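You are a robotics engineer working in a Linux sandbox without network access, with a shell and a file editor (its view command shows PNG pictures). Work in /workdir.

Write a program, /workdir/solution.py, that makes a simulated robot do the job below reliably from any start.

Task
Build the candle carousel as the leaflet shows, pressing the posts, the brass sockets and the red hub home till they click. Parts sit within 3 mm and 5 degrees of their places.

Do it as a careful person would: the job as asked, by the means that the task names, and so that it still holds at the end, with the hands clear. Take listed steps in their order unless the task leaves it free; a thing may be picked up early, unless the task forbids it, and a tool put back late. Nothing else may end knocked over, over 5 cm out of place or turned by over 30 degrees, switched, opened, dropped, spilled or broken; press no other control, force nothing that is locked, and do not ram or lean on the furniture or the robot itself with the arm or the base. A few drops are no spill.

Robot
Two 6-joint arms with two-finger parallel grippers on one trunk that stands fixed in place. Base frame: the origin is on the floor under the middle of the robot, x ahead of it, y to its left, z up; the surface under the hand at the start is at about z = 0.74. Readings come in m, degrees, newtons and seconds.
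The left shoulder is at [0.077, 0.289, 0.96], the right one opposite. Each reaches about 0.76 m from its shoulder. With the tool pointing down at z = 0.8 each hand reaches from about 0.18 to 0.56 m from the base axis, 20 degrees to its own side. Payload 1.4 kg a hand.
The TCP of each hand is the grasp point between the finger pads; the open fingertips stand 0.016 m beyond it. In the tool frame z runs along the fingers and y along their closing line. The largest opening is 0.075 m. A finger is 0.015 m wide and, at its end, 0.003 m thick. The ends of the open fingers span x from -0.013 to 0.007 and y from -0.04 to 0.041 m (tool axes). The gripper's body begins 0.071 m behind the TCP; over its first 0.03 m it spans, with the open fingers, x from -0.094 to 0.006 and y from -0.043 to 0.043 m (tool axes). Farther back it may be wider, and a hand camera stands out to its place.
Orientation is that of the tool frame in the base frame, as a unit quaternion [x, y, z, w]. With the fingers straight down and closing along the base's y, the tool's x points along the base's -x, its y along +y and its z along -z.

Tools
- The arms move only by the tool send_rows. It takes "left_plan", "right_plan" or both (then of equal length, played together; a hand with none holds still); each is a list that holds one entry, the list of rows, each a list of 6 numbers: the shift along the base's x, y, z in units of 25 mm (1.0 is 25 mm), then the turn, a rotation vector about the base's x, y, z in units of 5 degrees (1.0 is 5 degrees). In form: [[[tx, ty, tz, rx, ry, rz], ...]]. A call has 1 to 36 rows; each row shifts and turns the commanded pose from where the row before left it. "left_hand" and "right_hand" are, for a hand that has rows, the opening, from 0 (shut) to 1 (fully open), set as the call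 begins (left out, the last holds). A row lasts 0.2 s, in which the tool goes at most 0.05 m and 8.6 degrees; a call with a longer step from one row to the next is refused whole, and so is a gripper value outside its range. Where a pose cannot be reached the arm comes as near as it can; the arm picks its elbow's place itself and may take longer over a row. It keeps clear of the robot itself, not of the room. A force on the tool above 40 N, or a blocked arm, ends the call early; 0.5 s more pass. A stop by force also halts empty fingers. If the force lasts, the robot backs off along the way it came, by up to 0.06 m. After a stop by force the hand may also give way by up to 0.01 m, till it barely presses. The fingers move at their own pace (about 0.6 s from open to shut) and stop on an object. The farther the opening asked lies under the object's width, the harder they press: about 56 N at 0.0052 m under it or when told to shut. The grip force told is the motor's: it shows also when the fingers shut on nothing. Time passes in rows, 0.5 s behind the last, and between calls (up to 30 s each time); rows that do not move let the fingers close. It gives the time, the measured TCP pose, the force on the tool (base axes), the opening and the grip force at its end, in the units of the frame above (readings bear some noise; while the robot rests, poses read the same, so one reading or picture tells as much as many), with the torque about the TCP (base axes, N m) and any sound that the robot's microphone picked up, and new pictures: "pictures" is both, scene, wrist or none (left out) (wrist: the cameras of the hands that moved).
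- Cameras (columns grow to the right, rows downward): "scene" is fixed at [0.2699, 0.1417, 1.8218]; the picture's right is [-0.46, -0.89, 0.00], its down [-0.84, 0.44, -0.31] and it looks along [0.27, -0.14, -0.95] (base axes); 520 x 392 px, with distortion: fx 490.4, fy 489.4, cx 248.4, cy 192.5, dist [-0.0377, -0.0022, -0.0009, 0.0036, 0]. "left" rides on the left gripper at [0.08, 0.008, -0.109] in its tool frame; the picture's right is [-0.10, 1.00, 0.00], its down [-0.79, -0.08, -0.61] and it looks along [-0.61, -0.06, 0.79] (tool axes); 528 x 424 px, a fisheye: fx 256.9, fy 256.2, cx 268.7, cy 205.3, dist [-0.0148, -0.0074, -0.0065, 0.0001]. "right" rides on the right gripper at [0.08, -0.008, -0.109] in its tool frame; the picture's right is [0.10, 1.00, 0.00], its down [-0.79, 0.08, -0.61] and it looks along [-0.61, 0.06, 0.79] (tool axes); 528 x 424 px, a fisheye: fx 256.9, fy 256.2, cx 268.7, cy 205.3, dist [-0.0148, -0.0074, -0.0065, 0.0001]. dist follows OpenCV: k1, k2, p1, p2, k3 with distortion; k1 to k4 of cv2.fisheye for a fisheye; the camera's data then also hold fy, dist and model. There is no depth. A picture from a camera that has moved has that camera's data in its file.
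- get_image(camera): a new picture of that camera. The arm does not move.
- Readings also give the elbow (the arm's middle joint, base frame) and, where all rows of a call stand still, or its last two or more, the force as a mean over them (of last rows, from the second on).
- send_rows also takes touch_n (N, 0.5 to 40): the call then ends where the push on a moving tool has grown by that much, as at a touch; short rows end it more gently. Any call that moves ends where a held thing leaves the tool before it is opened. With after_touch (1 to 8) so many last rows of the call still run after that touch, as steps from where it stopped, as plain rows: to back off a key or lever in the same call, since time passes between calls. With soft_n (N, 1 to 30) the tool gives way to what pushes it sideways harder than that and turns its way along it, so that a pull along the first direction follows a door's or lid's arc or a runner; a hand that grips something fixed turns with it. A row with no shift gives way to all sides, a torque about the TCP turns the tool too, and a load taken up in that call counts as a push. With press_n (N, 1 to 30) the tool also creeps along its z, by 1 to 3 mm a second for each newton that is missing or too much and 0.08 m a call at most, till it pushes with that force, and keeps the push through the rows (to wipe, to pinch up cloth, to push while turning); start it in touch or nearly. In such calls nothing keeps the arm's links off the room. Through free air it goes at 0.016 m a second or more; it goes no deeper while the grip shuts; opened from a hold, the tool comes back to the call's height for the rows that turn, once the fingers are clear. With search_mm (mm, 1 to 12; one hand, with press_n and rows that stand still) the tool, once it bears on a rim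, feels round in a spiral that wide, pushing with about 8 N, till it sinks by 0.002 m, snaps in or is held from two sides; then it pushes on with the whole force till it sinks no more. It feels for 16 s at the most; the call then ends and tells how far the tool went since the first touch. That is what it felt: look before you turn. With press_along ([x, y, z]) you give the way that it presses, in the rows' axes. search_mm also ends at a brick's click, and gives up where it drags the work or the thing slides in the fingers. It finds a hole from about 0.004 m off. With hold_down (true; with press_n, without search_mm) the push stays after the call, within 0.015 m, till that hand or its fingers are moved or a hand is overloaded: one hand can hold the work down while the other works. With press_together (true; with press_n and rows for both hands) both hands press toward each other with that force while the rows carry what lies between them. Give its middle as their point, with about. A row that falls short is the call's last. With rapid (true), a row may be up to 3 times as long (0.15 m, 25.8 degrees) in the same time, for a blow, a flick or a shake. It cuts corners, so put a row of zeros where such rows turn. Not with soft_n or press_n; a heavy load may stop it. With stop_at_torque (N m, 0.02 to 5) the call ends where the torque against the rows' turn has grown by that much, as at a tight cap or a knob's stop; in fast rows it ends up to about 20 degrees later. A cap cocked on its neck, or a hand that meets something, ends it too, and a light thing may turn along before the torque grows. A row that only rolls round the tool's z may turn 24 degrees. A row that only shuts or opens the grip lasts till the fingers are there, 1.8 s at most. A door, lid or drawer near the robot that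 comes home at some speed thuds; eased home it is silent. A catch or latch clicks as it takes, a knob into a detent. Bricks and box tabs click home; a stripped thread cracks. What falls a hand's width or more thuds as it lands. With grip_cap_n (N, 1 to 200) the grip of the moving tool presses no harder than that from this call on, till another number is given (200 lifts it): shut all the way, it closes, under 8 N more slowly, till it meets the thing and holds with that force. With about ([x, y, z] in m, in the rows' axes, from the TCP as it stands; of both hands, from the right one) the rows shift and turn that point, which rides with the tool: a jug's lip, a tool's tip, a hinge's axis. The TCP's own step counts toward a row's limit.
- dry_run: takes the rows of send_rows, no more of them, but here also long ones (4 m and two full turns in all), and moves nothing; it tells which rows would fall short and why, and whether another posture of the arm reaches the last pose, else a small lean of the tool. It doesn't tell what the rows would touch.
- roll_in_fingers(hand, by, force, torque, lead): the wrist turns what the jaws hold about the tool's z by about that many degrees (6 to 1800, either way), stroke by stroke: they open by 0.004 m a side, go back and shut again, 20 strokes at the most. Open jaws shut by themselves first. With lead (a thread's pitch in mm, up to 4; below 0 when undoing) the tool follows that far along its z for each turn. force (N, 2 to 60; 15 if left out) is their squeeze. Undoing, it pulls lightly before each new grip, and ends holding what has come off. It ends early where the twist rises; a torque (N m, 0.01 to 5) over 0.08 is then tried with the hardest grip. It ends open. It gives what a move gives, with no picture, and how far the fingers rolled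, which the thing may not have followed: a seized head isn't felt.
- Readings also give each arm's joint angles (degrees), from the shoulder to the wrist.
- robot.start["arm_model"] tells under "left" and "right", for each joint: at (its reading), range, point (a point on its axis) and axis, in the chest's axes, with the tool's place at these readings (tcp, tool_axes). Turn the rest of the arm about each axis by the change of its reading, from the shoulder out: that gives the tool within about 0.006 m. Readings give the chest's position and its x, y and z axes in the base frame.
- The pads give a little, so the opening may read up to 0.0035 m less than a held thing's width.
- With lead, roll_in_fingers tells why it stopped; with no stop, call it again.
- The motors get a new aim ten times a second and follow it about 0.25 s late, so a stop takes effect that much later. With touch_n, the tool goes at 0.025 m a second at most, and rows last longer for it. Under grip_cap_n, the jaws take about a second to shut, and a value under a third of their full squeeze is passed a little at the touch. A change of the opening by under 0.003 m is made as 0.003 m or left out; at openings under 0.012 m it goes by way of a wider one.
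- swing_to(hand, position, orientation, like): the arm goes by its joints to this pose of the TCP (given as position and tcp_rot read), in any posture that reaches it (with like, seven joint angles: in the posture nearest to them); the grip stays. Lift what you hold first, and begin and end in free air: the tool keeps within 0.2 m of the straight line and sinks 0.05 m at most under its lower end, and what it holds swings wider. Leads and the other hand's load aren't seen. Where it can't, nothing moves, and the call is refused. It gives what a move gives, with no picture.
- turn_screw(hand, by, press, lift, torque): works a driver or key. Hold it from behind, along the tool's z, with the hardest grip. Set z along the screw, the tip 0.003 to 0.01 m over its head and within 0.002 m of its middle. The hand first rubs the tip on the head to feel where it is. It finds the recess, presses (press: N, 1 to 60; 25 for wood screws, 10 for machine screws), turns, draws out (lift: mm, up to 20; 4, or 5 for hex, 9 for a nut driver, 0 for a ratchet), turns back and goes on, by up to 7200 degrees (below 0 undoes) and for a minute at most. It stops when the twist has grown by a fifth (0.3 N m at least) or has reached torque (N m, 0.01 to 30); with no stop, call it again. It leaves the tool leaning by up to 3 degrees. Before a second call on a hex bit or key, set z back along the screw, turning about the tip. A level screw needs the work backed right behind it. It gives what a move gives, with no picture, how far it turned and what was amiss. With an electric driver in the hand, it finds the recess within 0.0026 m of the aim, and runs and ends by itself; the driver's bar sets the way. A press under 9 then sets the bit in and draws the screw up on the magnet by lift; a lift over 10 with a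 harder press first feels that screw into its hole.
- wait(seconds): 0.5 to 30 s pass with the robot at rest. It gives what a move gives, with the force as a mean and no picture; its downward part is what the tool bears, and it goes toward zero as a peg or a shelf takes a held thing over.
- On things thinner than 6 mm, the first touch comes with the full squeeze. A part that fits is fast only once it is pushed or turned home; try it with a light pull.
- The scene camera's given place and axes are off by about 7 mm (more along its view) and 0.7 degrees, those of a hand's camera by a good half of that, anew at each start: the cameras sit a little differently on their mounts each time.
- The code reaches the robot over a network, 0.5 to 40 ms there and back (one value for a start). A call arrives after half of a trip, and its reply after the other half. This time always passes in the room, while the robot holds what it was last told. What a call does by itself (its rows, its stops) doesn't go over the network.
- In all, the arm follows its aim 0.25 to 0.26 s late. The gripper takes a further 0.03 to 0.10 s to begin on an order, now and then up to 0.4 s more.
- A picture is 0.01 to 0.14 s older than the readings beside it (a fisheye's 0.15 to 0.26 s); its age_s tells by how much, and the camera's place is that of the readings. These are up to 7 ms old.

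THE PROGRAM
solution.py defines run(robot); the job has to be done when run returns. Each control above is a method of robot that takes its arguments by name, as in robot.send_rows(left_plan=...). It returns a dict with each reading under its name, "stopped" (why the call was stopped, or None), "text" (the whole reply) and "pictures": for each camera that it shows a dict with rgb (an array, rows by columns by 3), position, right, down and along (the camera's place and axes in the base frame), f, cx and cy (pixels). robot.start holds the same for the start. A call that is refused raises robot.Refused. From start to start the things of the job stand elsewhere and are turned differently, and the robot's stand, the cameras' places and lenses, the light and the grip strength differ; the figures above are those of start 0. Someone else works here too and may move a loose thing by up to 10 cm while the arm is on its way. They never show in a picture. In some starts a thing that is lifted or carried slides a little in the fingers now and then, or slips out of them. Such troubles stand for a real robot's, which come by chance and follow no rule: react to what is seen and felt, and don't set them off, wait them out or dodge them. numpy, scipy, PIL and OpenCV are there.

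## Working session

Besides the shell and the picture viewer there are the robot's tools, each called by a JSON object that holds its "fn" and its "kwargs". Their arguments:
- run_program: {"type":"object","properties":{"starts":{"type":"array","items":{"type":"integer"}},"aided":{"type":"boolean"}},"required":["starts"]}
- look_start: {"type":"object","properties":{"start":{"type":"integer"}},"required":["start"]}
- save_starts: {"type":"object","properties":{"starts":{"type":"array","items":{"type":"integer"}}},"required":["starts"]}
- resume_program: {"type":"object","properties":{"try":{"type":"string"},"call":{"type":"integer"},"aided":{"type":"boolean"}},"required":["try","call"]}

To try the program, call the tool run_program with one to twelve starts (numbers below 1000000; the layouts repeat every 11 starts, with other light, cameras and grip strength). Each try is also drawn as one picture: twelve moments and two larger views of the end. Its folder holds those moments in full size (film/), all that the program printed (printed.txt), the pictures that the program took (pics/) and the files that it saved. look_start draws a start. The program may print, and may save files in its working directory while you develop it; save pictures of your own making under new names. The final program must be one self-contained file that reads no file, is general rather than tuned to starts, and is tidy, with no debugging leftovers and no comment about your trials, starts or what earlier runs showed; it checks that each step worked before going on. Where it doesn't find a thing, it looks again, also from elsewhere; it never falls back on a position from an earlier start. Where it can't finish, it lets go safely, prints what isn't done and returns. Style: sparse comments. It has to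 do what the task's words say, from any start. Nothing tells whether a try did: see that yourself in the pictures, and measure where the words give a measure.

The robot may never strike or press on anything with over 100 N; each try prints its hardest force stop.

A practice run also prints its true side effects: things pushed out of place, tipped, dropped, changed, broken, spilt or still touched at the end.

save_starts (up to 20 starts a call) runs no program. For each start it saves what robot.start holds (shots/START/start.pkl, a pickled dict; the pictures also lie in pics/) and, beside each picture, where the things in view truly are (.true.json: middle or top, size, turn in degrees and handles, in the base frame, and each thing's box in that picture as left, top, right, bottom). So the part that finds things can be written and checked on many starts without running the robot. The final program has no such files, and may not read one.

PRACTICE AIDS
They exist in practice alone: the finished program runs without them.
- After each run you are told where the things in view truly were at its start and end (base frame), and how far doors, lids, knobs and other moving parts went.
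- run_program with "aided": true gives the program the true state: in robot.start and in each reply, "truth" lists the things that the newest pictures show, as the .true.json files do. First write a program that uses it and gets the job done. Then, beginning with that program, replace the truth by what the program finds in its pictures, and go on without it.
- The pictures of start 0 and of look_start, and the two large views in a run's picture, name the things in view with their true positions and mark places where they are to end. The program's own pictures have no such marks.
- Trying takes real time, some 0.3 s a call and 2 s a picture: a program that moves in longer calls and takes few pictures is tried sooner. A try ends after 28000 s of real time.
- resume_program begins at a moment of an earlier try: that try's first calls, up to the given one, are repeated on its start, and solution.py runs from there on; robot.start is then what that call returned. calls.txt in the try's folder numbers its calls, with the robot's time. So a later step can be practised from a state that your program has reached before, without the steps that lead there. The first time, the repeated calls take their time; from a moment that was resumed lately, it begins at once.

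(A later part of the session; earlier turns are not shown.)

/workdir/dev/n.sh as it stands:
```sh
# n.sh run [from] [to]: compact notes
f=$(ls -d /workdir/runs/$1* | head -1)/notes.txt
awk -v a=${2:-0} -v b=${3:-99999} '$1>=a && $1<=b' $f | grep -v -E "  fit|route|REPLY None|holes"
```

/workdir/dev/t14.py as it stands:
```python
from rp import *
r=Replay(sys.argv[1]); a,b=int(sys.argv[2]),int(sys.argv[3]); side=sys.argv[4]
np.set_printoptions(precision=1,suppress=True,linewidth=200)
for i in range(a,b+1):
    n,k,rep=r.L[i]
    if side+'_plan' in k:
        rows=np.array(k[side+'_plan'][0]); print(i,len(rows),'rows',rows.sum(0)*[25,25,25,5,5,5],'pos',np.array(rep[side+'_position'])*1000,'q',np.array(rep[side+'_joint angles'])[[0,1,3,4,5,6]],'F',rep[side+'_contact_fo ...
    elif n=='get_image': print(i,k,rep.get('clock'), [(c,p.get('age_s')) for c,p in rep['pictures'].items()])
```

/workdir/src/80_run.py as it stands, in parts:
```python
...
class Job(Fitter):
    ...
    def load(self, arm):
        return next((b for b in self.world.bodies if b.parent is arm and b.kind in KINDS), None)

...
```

```bash
cd /workdir; cat src/50_arm.py; cat dev/t61.py
```

```text
# ---------------------------------------------------------------- moving

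class Trouble(Exception):
    """A step went otherwise than planned."""


class Blocked(Trouble):
    """The arm met more resistance than the robot allows."""


class NoWay(Trouble):
    """No free path was found; nothing has moved."""


class NoRoom(Trouble):
    """No grip suits both the place where a part is and its goal."""


class Lost(Trouble):
    """A part was sought everywhere in vain."""


EASY = np.array([0, 30, 80, 40, 90, 0]) * DEG
SHOULDER = np.eye(6)[1]
FULL_WIDTH = 0.075
PAD = np.array([0, 0, 7 * MM])
ROOMY = 0.033


def tool_turn(yaw, pitch):
    """Fingers down, then leant forward by `pitch` toward the heading `yaw`; both may be arrays."""
    T = np.tile(np.eye(4), np.shape(yaw) + (1, 1))
    T[..., :3, :3] = Rotation.from_euler('ZY', np.stack([yaw, -np.asarray(pitch)], -1)).as_matrix()
    return T @ DOWN


def backed(tools, distance):
    """Tool poses drawn back upward, within the plane between the fingers."""
    across = tools[..., :3, 1]
    return shifted(tools, unit(UP - across * across[..., 2:]) * distance)


class Arm(Hand):
    """Moves a hand in spite of its joints' friction and softness."""
    STIFFNESS = np.array([80, 80, 80, 10, 10, 10])
    # The lead that a sliding joint's command needs: when bare, for each N m of load, and against gravity.
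    FRICTION = np.array([[0.36, 0.45, 0.67, 1.24, 1.12, 0.9], [0, 0.13, 0.08, 0.2, 0.2, 0.15],
                         [0, -0.03, -0.03, -0.2, -0.25, -0.07]]) * DEG
    DRIFT = np.diag(spread(0.15, 0.15, 0.03, 0.03) ** 2)

    def __init__(self, world, side, robot):
        super().__init__(world, side, robot.start)
        self.robot, self.other = robot, None
        self.breakaway = np.array([[0, 0.2, 0.1, 0, 0, 0]] * 2) * DEG
        self.command, self.doubt = self.q.copy(), 50 * self.DRIFT
        self.clicked = self.gripping = False

    def friction(self, q):
        return self.FRICTION[0] + self.FRICTION[1] * np.abs(self.model.weight(q))

    def idle(self, q):
        """The command under which the joints rest at q without strain."""
        return q + self.FRICTION[2] * self.model.weight(q)

    def send(self, commands, **options):
        """Plays joint commands as rows, one row to each if it is near enough."""
        path = [self.command]
        for command in np.clip(commands, self.chain.low + 0.5 * DEG, self.chain.high - 0.5 * DEG):
            A, B = self.model.forward(np.array([path[-1], command]))[0]
            count = int(max(norm(B[:3, 3] - A[:3, 3]) / 0.04, norm(turn_between(A, B)) / (7 * DEG))) + 1
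            path += list(np.linspace(path[-1], command, count + 1)[1:])
        T = self.model.forward(np.array(path))[0]
        shifts = np.diff(T[:, :3, 3], axis=0)
        rows = np.c_[shifts / 0.025, turn_between(T[:-1], T[1:]) / (5 * DEG)].tolist()
        for first in range(0, len(rows), 36):
            try:
                reply = self.robot.send_rows(**{self.side + '_plan': [rows[first:first + 36]]}, **options)
            except self.robot.Refused as refusal:
                self.command = path[first]
                raise Trouble(f'a move was refused: {refusal}') from refusal
            self.read(reply)
            self.other.read(reply)
            self.doubt = self.doubt + self.DRIFT
            self.clicked |= any(sound in str(reply.get('heard')) for sound in ('snap', 'click'))
            if reply['stopped']:
                self.command, self.doubt = self.q.copy(), 400 * self.DRIFT
                blocked = 'blocked' in reply['stopped'] or 'force' in reply['stopped']
                raise (Blocked if blocked else Trouble)(reply['stopped'])
            short = re.search(r'\(row (\d+): ([^;]*); short by ([\d.]+) m', reply['text'])
            if short:
                i = first + int(short[1]) - 1
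                share = max(1 - float(short[3]) / (norm(shifts[i]) + 1e-6), 0)
                self.command, self.doubt = path[i] + share * (path[i + 1] - path[i]), 400 * self.DRIFT
                raise Blocked(f'the {self.side} arm fell short: {short[2]}')
        self.command = path[-1]

    def reckon(self, way):
        """Joints that slid to rest this way tell where the robot's slowly drifting command really stands."""
        per_twist = np.linalg.inv(self.model.jacobian(self.q))
        H = per_twist[way != 0]
        over = (self.idle(self.q) + way * self.friction(self.q) - self.command)[way != 0]
        gain = self.doubt @ H.T @ np.linalg.inv(H @ self.doubt @ H.T + (0.22 * DEG) ** 2 * np.eye(len(H)))
        self.command = self.command + per_twist @ gain @ np.clip(over, -1.2 * DEG, 1.2 * DEG)
        self.doubt = self.doubt - gain @ H @ self.doubt

    def follow(self, path, free=True, force=np.zeros(3)):
        """Runs through true postures, a row to each, leading every joint by its friction."""
        path = np.vstack([self.true_joints(), path])
        steps = np.diff(path, axis=0)
        way = np.sign(steps) * (np.abs(steps).sum(0) > 0.15 * DEG)
        readings = path[1:] - self.error(path[1:]) - self.world.x[self.scatter]
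        commands = self.idle(readings) + way * (self.friction(readings) + self.LASH) + self.give(self.rates(PAD), force)
        self.send(np.vstack([commands, commands[-1]]))
        if free:
            self.reckon(way[-1] * (np.abs(steps[-4:].sum(0)) > 0.8 * DEG))

    def swing(self, q, pace=1.0):
        """A straight move in joint space."""
        start = self.true_joints()
        T = self.chain.forward(np.linspace(start, q, 9))[0]
        length = (norm(np.diff(T[:, :3, 3], axis=0), axis=1) + 0.25 * norm(turn_between(T[:-1], T[1:]), axis=1)).sum()
        seconds = max(length / 0.2, np.abs(q - start).max() / (25 * DEG))
        self.follow(start + (q - start) * eased(seconds / pace)[:, None])

    def line(self, goal, speed=0.06, **options):
        """A straight move of the tool, slowed where it asks much of the joints."""
        T, q = self.pose(), self.true_joints()
        shift, turn = goal[:3, 3] - T[:3, 3], turn_between(T, goal)
        length = max(norm(shift) + 0.15 * norm(turn), 0.25 * np.abs(self.chain.solve(goal, q)[0] - q).max())
        self.glide(np.array([shifted(pose(turn=turn * t) @ shifted(T, -T[:3, 3]), T[:3, 3] + shift * t)
                             for t in eased(length / speed)]), **options)

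    def glide(self, poses, **options):
        path, reached = self.chain.solve(poses, self.true_joints())
        reached = np.cumprod(reached & (path[:, 2] > 12 * DEG)) > 0
        if reached.mean() < 0.5:
            raise Trouble(f'the {self.side} arm cannot reach that far')
        self.follow(path[reached], **options)

    def nudge(self, change):
        """Moves the joints by fractions of a degree, with a short pulse past their friction."""
        way, before = np.sign(change), self.q
        size = np.abs(change + (way * self.LASH - self.play)) * (way != 0)
        size = np.minimum(size, 0.6 * DEG)
        which = ((way > 0).astype(int), np.arange(6))
        push = self.friction(before) + self.breakaway[which] + np.sqrt(5 * DEG * size)
        self.send(self.idle(before) + way * np.array([push, size, size]))
        moved = self.q - before
        lack = np.sqrt(5 * DEG * size) - np.sqrt(5 * DEG * np.maximum(moved * way, 0))
        self.breakaway[which] = np.clip(self.breakaway[which] + 0.3 * lack * (way != 0), -0.9 * DEG, 1.4 * DEG)
        self.reckon(np.sign(moved) * (way == 0) * (np.abs(moved) > 0.6 * DEG))

    def miss(self, goal, point):
        """The shift of a point of the tool, and the turn, that remain to the goal."""
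        T = self.pose()
        return np.r_[apply(goal, point) - apply(T, point), turn_between(T, goal)]

    def rates(self, point):
        return self.chain.jacobian(self.true_joints(), apply(self.pose(), point))

    def fall(self, point):
        """The shift and turn, for each metre of descent, when the shoulder alone lowers a point of the tool."""
        way = self.rates(point)[:, 1]
        return way / -way[2]

    def settle(self, goal, point, weights, within, falling=False):
        """Nudges a point of the tool onto its goal or, if `falling`, onto the line along which it will fall there."""
        for _ in range(7):
            miss, J = self.miss(goal, point), self.rates(point)
            used = np.arange(6) > (2 if falling else 0)
            if falling:
                miss, J = miss + self.fall(point) * miss[2], J + np.outer(self.fall(point), J[2])
            miss, J = miss * weights, J * weights[:, None]
            for _ in range(5):
                A = J * used
                change = np.linalg.solve(A.T @ A + 0.03 ** 2 * np.eye(6), A.T @ miss)
                effect = np.where(used, np.abs(change) * norm(J, axis=0), 1)
                if effect.min() > 0.3 * MM:
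                    break
                used[effect.argmin()] = False
            if norm(J @ (change * used)) < within:
                return
            self.nudge(0.8 * change * used)

    def give(self, rates, force):
        """How far the joint commands must lead for a point that moves at these rates to bear with a force."""
        return force @ rates[..., :3, :] * (1 / self.STIFFNESS + self.SAG)

    def dip(self, point, depth):
        """Lowers a point by the shoulder alone; the other joints stick, so that it keeps to its line."""
        angles = depth / -self.rates(point)[2, 1] * np.r_[0, eased(depth / 0.012), 1]
        self.send(self.idle(self.q) + np.outer(self.friction(self.q)[1] + 0.3 * DEG + angles, SHOULDER))

    def wiggle(self, point, down=4.0, sideways=1.5):
        """Bears down lightly while pushing round in a circle, to work a peg off a rim and into its hole."""
        friction, rates = self.friction(self.q), self.rates(point)
        lead = self.give(rates, -down * UP) + friction * SHOULDER
        rows = [0.5 * lead * SHOULDER, lead * [1, 1, 0.5, 0.3, 0.3, 0.3], lead]
        for angle in np.arange(1, 13) * 55 * DEG:
            push = self.give(rates, sideways * np.array([np.cos(angle), np.sin(angle), 0]))
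            rows.append(lead + push + np.clip(3 * push, -friction, friction) * [0, 0, 0, 1, 1, 0])
        self.send(self.idle(self.q) + np.array(rows + [lead, 0.5 * lead, 0.3 * friction * SHOULDER]))

    def push(self, point, force):
        """One stroke: bears with this force at a point of the tool and eases off again."""
        rest, rates = self.idle(self.q), self.rates(point)
        give = self.give(rates, force)
        rows = int(np.clip(norm(rates[:3] @ give) / 0.014, 3, 21))
        share = np.r_[np.linspace(0, 1, rows + 1)[1:], 1, 1, np.linspace(1, 0, rows // 2 + 2)[1:]]
        try:
            self.send(rest + give * share[:, None])
        except Blocked:
            self.send(np.linspace(self.command, rest, 5)[1:])
        note('push', int(-force[2]), force[:2], self.pose()[:3, 3] * 1000, self.clicked)

    def set_width(self, width):
        self.send(self.idle(self.q)[None])
        self.gripping = width == 0
        self.send(self.command[None], **{self.side + '_hand': float(np.clip(width / FULL_WIDTH, 0, 1))})

    def reach(self, q):
        """How far the joints are from the ends of their useful ranges."""
        low = np.maximum(self.chain.low, np.array([-90, -90, 18, -90, 15, -180]) * DEG)
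        high = np.minimum(self.chain.high, np.array([90, 180, 168, 90, 165, 180]) * DEG)
        return np.minimum(q - low, high - q).min(-1)

    def leeway(self, commands):
        """How far the commanded camera stays from the zone around the trunk that the robot refuses to enter."""
        eye = (self.model.forward(commands)[0] @ self.camera.nominal)[..., :3, 3]
        over = eye[..., [0, 2]] - [0.165, 0.84]
        return norm(np.maximum(over, 0), axis=-1) + np.minimum(over.max(-1), 0) - 0.025

    def posture(self, targets):
        """Postures for tool poses, and the reach that each has to spare."""
        bearing = np.arctan2(*(targets[..., :2, 3] - self.chain.points[0, :2]).T[::-1])
        q, reached = self.chain.solve(targets, EASY - np.eye(6)[0] * np.asarray(bearing)[..., None])
        return q, np.where(reached, self.reach(q), -1)

    def clearance(self, q, width=None, cap=0.03, floor=TABLE):
        """The least gap, up to `cap`, between the arm with its load and all else, for a stack of postures."""
        T = self.chain.forward(q)[0]
        width = self.width if width is None else width
        carried = [(self, np.eye(4))] + [(f, pose((0, s * width / 2, 0))) for f, s in zip(self.fingers, (-1, 1))]
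        carried += [(b, b.local()) for b in self.world.bodies if b.parent is self and b.kind in KINDS and b.known]
        things = [(s, b.pose()) for b in self.world.bodies if b.present() and not b.rides_on(self)
                  for s in b.solids if s.hides]
        middles, sizes = np.array([apply(B, s.middle) for s, B in things]), np.array([s.size for s, _ in things])
        other_balls, other_radii = self.other.links(self.other.true_joints())
        other_radii = other_radii + (0.01 if self.other.known else -1)
        balls, radii = self.links(q)
        gap = (norm(balls[:, :, None] - other_balls, axis=-1) - radii[:, None] - other_radii).min((1, 2))
        gap = np.minimum(np.minimum(gap, cap), (balls[..., 2] - radii).min(1) - floor)
        near = norm(balls[:, :, None] - middles, axis=-1).min((0, 1)) < sizes + 0.05 + cap
        for solid, B in [t for t, n in zip(things, near) if n]:
            gap = np.minimum(gap, (solid.distance(apply(inverse(B), balls)) - radii).min(1))
        for body, local in carried:
            for solid in body.solids:
                if not solid.hides:
                    continue
                S = T @ local
                middle, points = apply(S, solid.middle[None]), apply(S, solid.balls[:, :3])
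                fingertip = body.kind == 'finger' and solid is body.solids[0]
                grace = 4 * MM if fingertip else 0 if body.kind in KINDS else -5 * MM
                gap = np.minimum(gap, points[..., 2].min(1) - floor + grace)
                gap = np.minimum(gap, (solid.distance(apply(inverse(S), other_balls)) - other_radii).min(1))
                near = norm(middle - middles, axis=-1) - sizes - solid.size < gap[:, None]
                for j in np.flatnonzero(near.any(0)):
                    k, (other, B) = np.flatnonzero(near[:, j]), things[j]
                    k = k[other.distance(apply(inverse(B), middle[k, 0])) - solid.size < gap[k]]
                    if len(k):
                        there = other.distance(apply(inverse(B), points[k])) - solid.balls[:, 3]
                        back = solid.distance(apply(inverse(S[k]) @ B, other.balls[:, :3])) - other.balls[:, 3]
                        gap[k] = np.minimum(gap[k], np.minimum(there.min(1), back.min(1)))
        return gap

    def room(self, *args, **options):
        """The clearance once the other arm is out of the way."""
        with left_out(self.other):
            return self.clearance(*args, **options)

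    def crowded(self, q):
        """Whether the other arm is in the way of any of these postures."""
        rest = [b for b in self.world.bodies if not b.rides_on(self) and not b.rides_on(self.other)]
        with left_out(*rest):
            return self.clearance(q, floor=0).min() < 0.029

    def way_out(self, q, gauge):
        """The posture that ends the best straight line from a tight posture into the open."""
        T, start = self.chain.forward(q)[0], gauge(q[None], cap=0.04)[0]
        back = -unit((T[:3, 2] + 0.3 * unit(T[:3, 3] - self.chain.points[0])) * [1, 1, 0])
        ways = unit(np.array([up * UP + away * back + aside * np.cross(UP, back) for up in (0, 0.4, 1)
                              for away in (-0.4, 0, 0.4, 1) for aside in (-0.5, 0, 0.5) if up or away or aside]))
        paths, costs, options = np.tile(q, (len(ways), 1)), np.zeros(len(ways)), [(10 * max(ROOMY - start, 0), q)]
        for distance in np.r_[0.004, np.arange(0.01, 0.16, 0.01)] if start < ROOMY else ():
            paths, reached = self.chain.solve(shifted(np.tile(T, (len(ways), 1, 1)), ways * distance), paths, 6)
            gaps = gauge(paths, cap=0.04)
            costs = costs + 0.002 + 0.25 * np.maximum(ROOMY - gaps, 0) + 20 * np.maximum(start - 0.5 * MM - gaps, 0)
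            costs += 0.02 * ramp(paths[:, 2], 42 * DEG, 20 * DEG)
            k = np.flatnonzero(reached & (self.reach(paths) > min(self.reach(q), 2 * DEG) - DEG))
            options += zip(costs[k] + 10 * np.maximum(ROOMY - gaps[k], 0), paths[k])
            k = k[costs[k] < min(cost for cost, _ in options)]
            ways, paths, costs = ways[k], paths[k], costs[k]
            if not len(k):
                break
        return min(options, key=lambda option: option[0])[1]

    def withdraw(self):
        """Leaves a tight spot; straight up at first if the hand or its load touches something."""
        q = self.true_joints()
        if self.clearance(q[None])[0] < MM:
            poses = np.array([shifted(self.pose(), UP * rise) for rise in np.arange(0.01, 0.07, 0.01)])
            self.line(poses[self.clearance(self.chain.solve(poses, q)[0], cap=0.003).argmax()], 0.03, free=False)
        goal = self.chain.forward(self.way_out(self.true_joints(), self.clearance))[0]
        if norm(self.miss(goal, PAD)[:3]) > 2 * MM:
            note('withdraw', self.miss(goal, PAD)[:3] * 1000)
            self.line(goal)

    def waypoints(self, ends, count):
        """Roomy postures above and behind the two ends of a way."""
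        starts = ends[np.arange(count) % 2]
        T = self.chain.forward(starts)[0]
        back = unit((T[:, :3, 3] - self.chain.points[0]) * [1, 1, 0] + 0.6 * T[:, :3, 2] * [1, 1, 0])
        size = RANDOM.uniform(0.1, 1, (count, 1)) ** 0.5
        shift = RANDOM.uniform(0, 0.26, (count, 1)) * UP - RANDOM.uniform(0, 0.24, (count, 1)) * back
        q = self.chain.solve(shifted(T, size * (shift + RANDOM.normal(0, 0.025, (count, 3)))), starts, 8)[0]
        q += (ends.mean(0) - q) * np.clip(RANDOM.normal(0, 0.5, (count, 1)), 0, 1) * [1, 0, 0, 0, 1, 1] * size
        q = np.clip(q, self.chain.low + 4 * DEG, np.minimum(self.chain.high - 4 * DEG, 148 * DEG))
        q[:, 2] = np.maximum(q[:, 2], 42 * DEG)
        return q[(self.clearance(q) > 0.027) & (self.chain.forward(q)[0][:, 0, 3] > 0.2)]

    def travel(self, goal):
        """Goes to a posture by the shortest roomy way."""
        self.withdraw()
        nodes = np.array([self.true_joints(), goal])
        tight, ends, lacks = self.clearance(nodes), self.chain.forward(nodes)[0][:, :3, 3], {}

        def lack(i, j):
            if (i, j) not in lacks:
                q = np.linspace(nodes[i], nodes[j], int(np.abs(nodes[j] - nodes[i]).max() / (1.5 * DEG)) + 4)
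                away = norm(self.chain.forward(q)[0][:, None, :3, 3] - ends, axis=-1)
                wanted = np.minimum((tight + 0.15 * away).min(1) - 3 * MM, 0.026)
                lacks[i, j] = ((wanted - self.clearance(q)) / np.maximum(wanted, 2 * MM)).max()
            return lacks[i, j]

        for count, allowed in ((0, 0), (24, 0), (24, 0.15), (30, 0.3), (40, 0.5), (60, 0.7)):
            if count:
                nodes = np.vstack([nodes, self.waypoints(nodes[:2], count)])
            cost = 0.25 + norm((nodes[:, None] - nodes) * [1, 1, 0.8, 0.5, 0.4, 0.2], axis=-1)
            for i, j in [edge for edge, value in lacks.items() if value > allowed]:
                cost[i, j] = cost[j, i] = 0
            for _ in range(60):
                previous, route = dijkstra(cost, indices=0, return_predecessors=True)[1], [1]
                while previous[route[0]] >= 0:
                    route.insert(0, previous[route[0]])
                if route[0] != 0:
                    break
                blocked = next(((i, j) for i, j in zip(route, route[1:]) if lack(*sorted((i, j))) > allowed), None)
                if blocked is None:
                    note('route', len(route), allowed, len(lacks))
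                    for i in route[1:]:
                        self.swing(nodes[i], 1 - allowed)
                    return
                cost[blocked] = cost[blocked[::-1]] = 0
                for i in set(blocked) - {0, 1}:
                    cost[i] += 0.12 * (cost[i] > 0)
        raise NoWay(f'the {self.side} arm finds no free way')


def eased(seconds):
    t = np.linspace(0, 1, max(int(np.ceil(seconds / 0.2 * 1.25)), 2) + 1)[1:]
    return 0.5 * t + 0.5 * t * t * (3 - 2 * t)


# placed parts: measured offset against the true height
import glob,pickle,sys,numpy as np
kind=sys.argv[1]; name={'vane':'vane','candle':'small candle','tree':'fir tree','bar':'cross bar','turntable':'turntable'}[kind]; rows=[]
for d in sorted(sum((glob.glob('/workdir/runs/'+p+'*') for p in sys.argv[2:]),[])):
    try: L=pickle.load(open(d+'/log.pkl','rb'))
    except Exception: continue
    for l in open(d+'/notes.txt'):
        w=l.replace('[',' ').replace(']',' ').split()
        if len(w)>3 and w[1]=='placed' and w[2]==kind:
            n=int(w[0]); x=[float(v) for v in w[3:9]]; p=np.array([float(v) for v in w[10:13]])/1000
            t=[a for i in (n,n-1) for a in L[i][2].get('truth',[]) if a.get('name',a.get('thing'))==name] if isinstance(L[n][2].get('truth'),list) else None
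            if not rows and not t: print(L[n][2].get('truth')); sys.exit()
            if not t: continue
            goal=p+([0.036,-0.03,0] if kind=='vane' else 0); a=min(t,key=lambda a:np.linalg.norm(np.array(a['middle'])[:2]-goal[:2]))
            rows.append((d[-11:],n,x,a['middle'][2],p[2]))
z=np.array([r[3] for r in rows]); m=np.array([r[2] for r in rows]); print(len(rows),np.unique(z.round(4),return_counts=True)); print(m.mean(0).round(2),m.std(0).round(2))
for r in rows:
    if abs(r[3]-np.median(z))>0.0006 or r[2][2]>2.7: print(r)
```

```bash
cd /workdir/dev; export OMP_NUM_THREADS=1; sed -i "s/a\['middle'\]/a['centre']/g" t61.py; for k in vane candle tree turntable; do echo == $k; python3 t61.py $k 033 035 036 2>&1 | tail -12; done; python3 - <<'E'
import pickle,glob
L=pickle.load(open('/workdir/runs/036_start82/log.pkl','rb'))
print({a.get('name') for e in L for a in (e[2].get('truth') or []) if isinstance(a,dict)})
E
```

```text
== vane
('033_start78', 835, [-0.67, 0.1, -0.08, -0.39, 1.02, -0.58], 0.946, np.float64(0.9441))
('033_start79', 1068, [-0.1, -0.0, 2.8, -1.4, 2.6, -0.2], 0.947, np.float64(0.9452999999999999))
('033_start84', 763, [-0.1, -0.0, 2.8, -1.8, 3.0, -0.7], 0.947, np.float64(0.9466))
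('033_start84', 930, [0.0, -0.2, 2.8, -0.6, 2.8, 0.1], 0.947, np.float64(0.9464))
('036_start85', 838, [-0.59, 0.12, -0.14, -0.42, 1.06, -0.59], 0.946, np.float64(0.9447000000000001))
('036_start86', 736, [-0.32, 0.24, -0.48, -0.13, -0.49, -0.27], 0.766, np.float64(0.766))
('036_start88', 761, [-0.2, 0.0, 2.8, -1.5, 3.0, -0.5], 0.947, np.float64(0.9474))
('036_start88', 861, [-0.2, -0.1, 3.0, -1.1, 2.8, 0.1], 0.947, np.float64(0.9476))
('036_start89', 859, [-0.2, 0.1, 3.3, -2.2, 3.1, -0.3], 0.946, np.float64(0.9471))
('036_start89', 898, [-0.3, 0.1, 3.0, -1.5, 3.1, -0.4], 0.947, np.float64(0.9461))
('036_start90', 981, [-0.41, 0.15, -0.0, -0.77, 0.87, -0.29], 0.946, np.float64(0.9442))
('036_start93', 857, [0.0, -0.2, 2.1, -1.1, 2.7, -0.1], 0.946, np.float64(0.9454))
== candle
70 (array([0.782, 0.803, 0.804]), array([ 1,  3, 66]))
[-0.08 -0.02  0.46 -0.14  1.06 -0.  ] [0.2  0.16 0.5  0.51 1.2  0.01]
('033_start79', 614, [0.06, -0.19, 0.2, 0.21, 0.78, 0.0], 0.782, np.float64(0.7444))
('035_start79', 567, [-0.05, 0.06, 0.66, 0.4, 1.15, -0.01], 0.803, np.float64(0.7684))
('035_start79', 645, [0.1, -0.1, 0.6, 0.3, 1.9, -0.0], 0.803, np.float64(0.7694))
('036_start83', 666, [-0.16, 0.13, 0.87, -0.15, 1.33, -0.01], 0.803, np.float64(0.7694))
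== tree
72 (array([0.802, 0.803, 0.804]), array([64,  6,  2]))
[ 0.28  0.09 -0.15 -0.01 -0.2  -0.  ] [0.21 0.17 0.2  0.19 0.6  0.  ]
('033_start75', 324, [0.39, 0.0, -0.02, 0.15, -0.26, 0.0], 0.803, np.float64(0.7781))
('033_start77', 475, [0.39, 0.07, -0.07, 0.34, 0.51, 0.0], 0.803, np.float64(0.778))
('033_start80', 331, [0.17, 0.26, -0.22, 0.06, 0.19, -0.0], 0.803, np.float64(0.7774))
('035_start77', 324, [0.23, 0.16, -0.03, -0.03, -0.03, -0.0], 0.803, np.float64(0.7773))
('036_start87', 271, [0.01, 0.26, -0.19, 0.05, 0.3, -0.0], 0.803, np.float64(0.7773))
('036_start88', 305, [0.51, -0.07, -0.54, -0.04, -0.12, 0.0], 0.804, np.float64(0.7786000000000001))
('036_start91', 246, [0.29, 0.24, -0.31, -0.04, 0.45, -0.0], 0.804, np.float64(0.7777999999999999))
('036_start91', 295, [0.19, 0.29, -0.16, 0.13, -0.14, 0.0], 0.803, np.float64(0.7771))
== turntable
24 (array([0.853]), array([24]))
[ 0.11  0.05 -0.07  0.02  0.17  0.07] [0.21 0.11 0.14 0.23 0.1  0.37]
{'vane', 'fir tree', 'carousel base', 'small candle', 'turned post', 'turntable', 'cross bar'}
```

```bash
cd /workdir/dev; export OMP_NUM_THREADS=1; cat >> t61.py <<'E'
if kind=='vane':
    k=z>0.9
    for arm in (0,30,40,50,60):
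        zm=m[k,2]-arm*np.radians(m[k,4]); print(arm,zm.mean().round(2),zm.std().round(2),zm.min().round(2),zm.max().round(2))
    print('tilt',np.hypot(m[k,3],m[k,4]).max(), np.abs(m[k,5]).max())
E
python3 t61.py vane 031 032 033 034 035 036 | grep -v '^('; sh n.sh 036_start89 850 905 | grep -v guess | cut -c1-200 | head -70
```

```text
215 (array([0.766, 0.768, 0.946, 0.947]), array([  8,   1,  11, 195]))
[-0.33  0.01  0.54 -0.42  1.48 -0.28] [0.3  0.16 1.15 0.64 0.89 0.26]
0 0.57 1.15 -0.88 3.3
30 -0.24 0.77 -1.48 1.68
40 -0.52 0.65 -1.72 1.53
50 -0.79 0.55 -2.0 1.51
60 -1.06 0.46 -2.28 1.5
tilt 3.8600518131237567 2.4
851 aligned [0.02 0.27 0.70 -0.86 -0.54 0.42] -8.32
852 dip [0.2 0.2 3.6 -1.0 -0.8 0.4]
853 down [0.93 1.05 -1.03 0.21 0.03 -0.14]
854 seated [0.1 2.1 -0.0 0.4 0.2 -0.1] [-0.37 0.24 -0.39 0.28 -0.30 -0.18]
859 placed vane [-0.2 0.1 3.3 -2.2 3.1 -0.3] 0.737 [481.0 -35.3 947.1]
859 present [176.6 116.6 56.6 -3.4]
859 plan vane 9 10.2 10
859 withdraw [-5.5 5.0 18.6]
875 grip miss [-0.7 0.4 -1.5 0.9 0.4 0.0]
877 width 0.0087
879 shifted vane 0.29 0.56
879 in hand [1.0 0.3 17.1 -0.2 12.6 -0.1] 0.56
879 present [176.6 116.6 56.6 -3.4]
879 aim [-2.8] -0.824
879 outlook right 3.2 60
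879 withdraw [-6.2 -6.5 17.9]
882 find base [0.47 -0.02 0.74] 0.823 [0.87 0.838 0.831]
885 shifted vane 0.426 0.798
885 hover [0.1 0.0 12.2 4.0 4.7 -0.0] 2.1
888 hover [-0.5 0.9 -6.0 0.2 0.7 0.3] 0.853
889 aligned [-0.05 -0.22 0.70 -0.32 0.08 0.22] -5.06
890 dip [-0.4 -0.1 2.0 -0.4 0.0 0.2]
891 wiggle [1.4 0.0 13.3 -0.8 -1.0 0.5]
892 down [-0.7 1.8 -1.1 0.5 0.3 0.1]
893 seated [-1.5 2.3 -0.4 0.5 0.3 0.1] [4.3 0.2 -9.4 0.4 -10.4 -0.9]
898 placed vane [-0.3 0.1 3.0 -1.5 3.1 -0.4] 0.702 [480.0 -35.8 946.1]
898 present [177.1 117.1 57.1 -2.9]
898 plan vane 9 10.5 10.2
898 withdraw [-5.6 4.9 18.6]
```

```bash
cd /workdir/dev; sh n.sh 036_start91 335 365 | grep -v guess | cut -c1-200 | head -60; python3 t14.py 036_start91 346 356 right | cut -c1-220 | tail -40
```

```text
335 hover [-0.4 -0.3 -3.8 0.2 -0.3 -0.1] 0.267
335 aligned [-0.01 -0.11 0.70 0.39 -0.69 -0.09] -3.06
336 dip [0.2 0.4 5.2 0.6 -1.1 -0.0]
337 down [-1.7 -0.2 -0.3 -0.3 0.5 -0.0]
337 seated [-1.7 -0.2 -0.3 -0.3 0.5 -0.0] [-0.12 -0.02 0.50 0.04 0.40 0.05]
342 placed bar [0.78 0.25 -0.74 0.16 0.25 0.17] 0.86 [464.3 -32.0 891.8]
342 STEP 7 socket cpu 128 wall 850
342 plan socket 7 11 8.72
342 withdraw [0.1 -22.4 20.0]
353 REPLY stopped in row 3 (right hand): the force on the tool passed its limit at 40 N (the readings are from after the stop); the commanded pose is now the measured one {'stops so far': '1, the hard
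353 TROUBLE stopped in row 3 (right hand): the force on the tool passed its limit at 40 N (the readings are from after the stop); the commanded pose is now the measured one nudge _sd send
358 withdraw [-42.1 5.6 42.4]
359 plan socket 7 11 8.73
346 6 rows [-46.6 -86.5  15.5   0.5   0.7   0.6] pos [ 424.7 -173.5  978.7] q [ 14.7  18.7  82.7  69.   65.7 -73.3] F [6.0, 1.7, 1.9] t 622.1 
347 23 rows [ 100.9 -196.9 -156.9    5.5  -17.1  -97.5] pos [ 522.8 -364.3  841.8] q [ -8.1  26.3 112.    1.2  89.3  -0.8] F [0.1, -0.3, 2.9] t 627.3 
348 {'camera': 'right'} None [('right', 0.188)]
349 5 rows [ -1.8   2.  -30.7  -0.4  -0.2   2.2] pos [ 521.  -364.4  809.7] q [ -8.1  30.4 114.9  -6.   89.1  -1.2] F [0.0, 0.9, 2.9] t 629.5 
350 {'camera': 'right'} None [('right', 0.193)]
351 6 rows [  0.2   4.1 -20.4   1.5  -0.3   0.2] pos [ 521.5 -364.5  789.4] q [ -8.2  33.5 115.9 -10.4  88.9  -1.1] F [-0.3, 1.1, 2.9] t 631.9 
352 {'camera': 'right'} None [('right', 0.199)]
353 3 rows [ 6.8 -1.6 14.3 -1.3 -1.  -0.6] pos [ 519.6 -364.   782.3] q [ -8.1  34.5 116.  -10.6  89.1  -1.1] F [-0.2, 0.6, 2.1] t 633.5 stopped in row 3 (right hand): the force on the tool passed its limit at 40 N (the 
355 1 rows [ 2.7 -0.4  3.5 -0.1 -0.7  0. ] pos [ 519.8 -364.1  782.6] q [ -8.2  34.4 116.  -10.6  89.1  -1.1] F [1.0, 0.7, 0.2] t 635.1 
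356 {'camera': 'scene'} None [('scene', 0.023)]
```

```bash
cd /workdir/dev; python3 - <<'E'
import pickle,numpy as np
np.set_printoptions(precision=1,suppress=True,linewidth=200)
L=pickle.load(open('/workdir/runs/036_start91/log.pkl','rb'))
for i in (349,351,353,355):
    name,args,rep=L[i][:3]
    print(i,name,np.array(args['right_plan'][0])*[25,25,25,5,5,5]); print(rep['text'][:700])
E
sh n.sh 036_start91 342 356 | cut -c1-250; grep -n "^35[0-3] " ../runs/036_start91/notes.txt | cut -c1-250 | head
```

```text
349 send_rows [[ 0.8  2.8 -4.9 -0.4 -0.   2.2]
 [-1.  -0.3 -9.6 -0.  -0.1 -0. ]
 [-1.  -0.3 -9.6 -0.  -0.1 -0. ]
 [-0.7 -0.2 -6.6 -0.  -0.  -0. ]
 [ 0.   0.   0.   0.   0.   0. ]]
342 placed bar [0.78 0.25 -0.74 0.16 0.25 0.17] 0.86 [464.3 -32.0 891.8]
342 STEP 7 socket cpu 128 wall 850
342 plan socket 7 11 8.72
342 withdraw [0.1 -22.4 20.0]
353 REPLY stopped in row 3 (right hand): the force on the tool passed its limit at 40 N (the readings are from after the stop); the commanded pose is now the measured one {'stops so far': '1, the hardest at 40 N', 'stopped in row 3 (right hand)': 'th
353 TROUBLE stopped in row 3 (right hand): the force on the tool passed its limit at 40 N (the readings are from after the stop); the commanded pose is now the measured one nudge _sd send
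488:350   fit right tray:0.79/74 cand:0.89/27 cand:0.91/12 cand:0.86/44 sock:0.65/87 sock:0.74/84 sock:0.73/73 s2.4
489:352   fit right tray:0.76/62 cand:0.91/23 cand:0.92/2 cand:0.90/44 sock:0.72/86 sock:0.75/80 sock:0.72/70 s1.6
490:353 REPLY stopped in row 3 (right hand): the force on the tool passed its limit at 40 N (the readings are from after the stop); the commanded pose is now the measured one {'stops so far': '1, the hardest at 40 N', 'stopped in row 3 (right hand)':
491:353 TROUBLE stopped in row 3 (right hand): the force on the tool passed its limit at 40 N (the readings are from after the stop); the commanded pose is now the measured one nudge _sd sendTraceback (most recent call last):
  File "<stdin>", line 6, in <module>
KeyError: 'text'
```

```bash
cd /workdir/dev; python3 - <<'E'
import pickle,numpy as np
np.set_printoptions(precision=1,suppress=True,linewidth=200)
L=pickle.load(open('/workdir/runs/036_start91/log.pkl','rb'))
for i in (351,353,355):
    name,args,rep=L[i][:3]
    print(i,name,np.array(args['right_plan'][0])*[25,25,25,5,5,5]); print({k:v for k,v in rep.items() if k.startswith('right') or k in('stopped',)})
E
grep -h "REPLY" ../runs/03[0-6]*/notes.txt | grep -i "force on the tool" | cut -c1-120 | wc -l;  grep -l "force on the tool" ../runs/03[0-6]*/notes.txt
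```

```text
351 send_rows [[ 0.8  4.8 -2.6  1.4 -0.2  0.2]
 [-0.2 -0.2 -4.7  0.  -0.   0. ]
 [-0.2 -0.2 -5.2  0.  -0.   0. ]
 [-0.2 -0.2 -4.7  0.  -0.   0. ]
 [-0.1 -0.1 -3.2  0.  -0.   0. ]
 [ 0.   0.   0.   0.   0.   0. ]]
{'stopped': None, 'right_position': [0.5215, -0.3645, 0.7894], 'right_tcp_rot': [0.055, 0.935, -0.02, 0.35], 'right_contact_force': [-0.3, 1.1, 2.9], 'right_moment': [-0.06, 0.11, -0.04], 'right_width': 0.0371, 'right_grasp_force': 0.0, 'right_joint angles': [-8.2, 33.5, 0.0, 115.9, -10.4, 88.9, -1.1], 'right_elbow': [0.2239, -0.324, 1.1801], "right joints allow a turn about the tool's z of": [120.0, -120.0]}
353 send_rows [[ -6.5  -5.8 -15.8  -2.3   3.1  -1.9]
 [ 13.3   4.1  30.1   1.   -4.1   1.3]
 [  0.    0.    0.    0.    0.    0. ]]
{'stopped': 'stopped in row 3 (right hand): the force on the tool passed its limit at 40 N (the readings are from after the stop); the commanded pose is now the measured one', 'right_position': [0.5196, -0.364, 0.7823], 'right_tcp_rot': [0.055, 0.938, -0.021, 0.343], 'right_contact_force': [-0.2, 0.6, 2.1], 'right_moment': [0.01, 0.05, 0.0], 'right_width': 0.0371, 'right_grasp_force': 0.1, 'right_joint angles': [-8.1, 34.5, 0.0, 116.0, -10.6, 89.1, -1.1], 'right_elbow': [0.2281, -0.324, 1.1781], "right joints allow a turn about the tool's z of": [120.0, -120.0]}
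355 send_rows [[ 2.7 -0.4  3.5 -0.1 -0.7  0. ]]
{'stopped': None, 'right_position': [0.5198, -0.3641, 0.7826], 'right_tcp_rot': [0.055, 0.937, -0.02, 0.344], 'right_contact_force': [1.0, 0.7, 0.2], 'right_moment': [0.05, 0.06, -0.01], 'right_width': 0.0371, 'right_grasp_force': 0.2, 'right_joint angles': [-8.2, 34.4, 0.0, 116.0, -10.6, 89.1, -1.1], 'right_elbow': [0.2281, -0.324, 1.1781], "right joints allow a turn about the tool's z of": [120.0, -120.0]}
5
../runs/032_start74/notes.txt
../runs/036_start91/notes.txt
```

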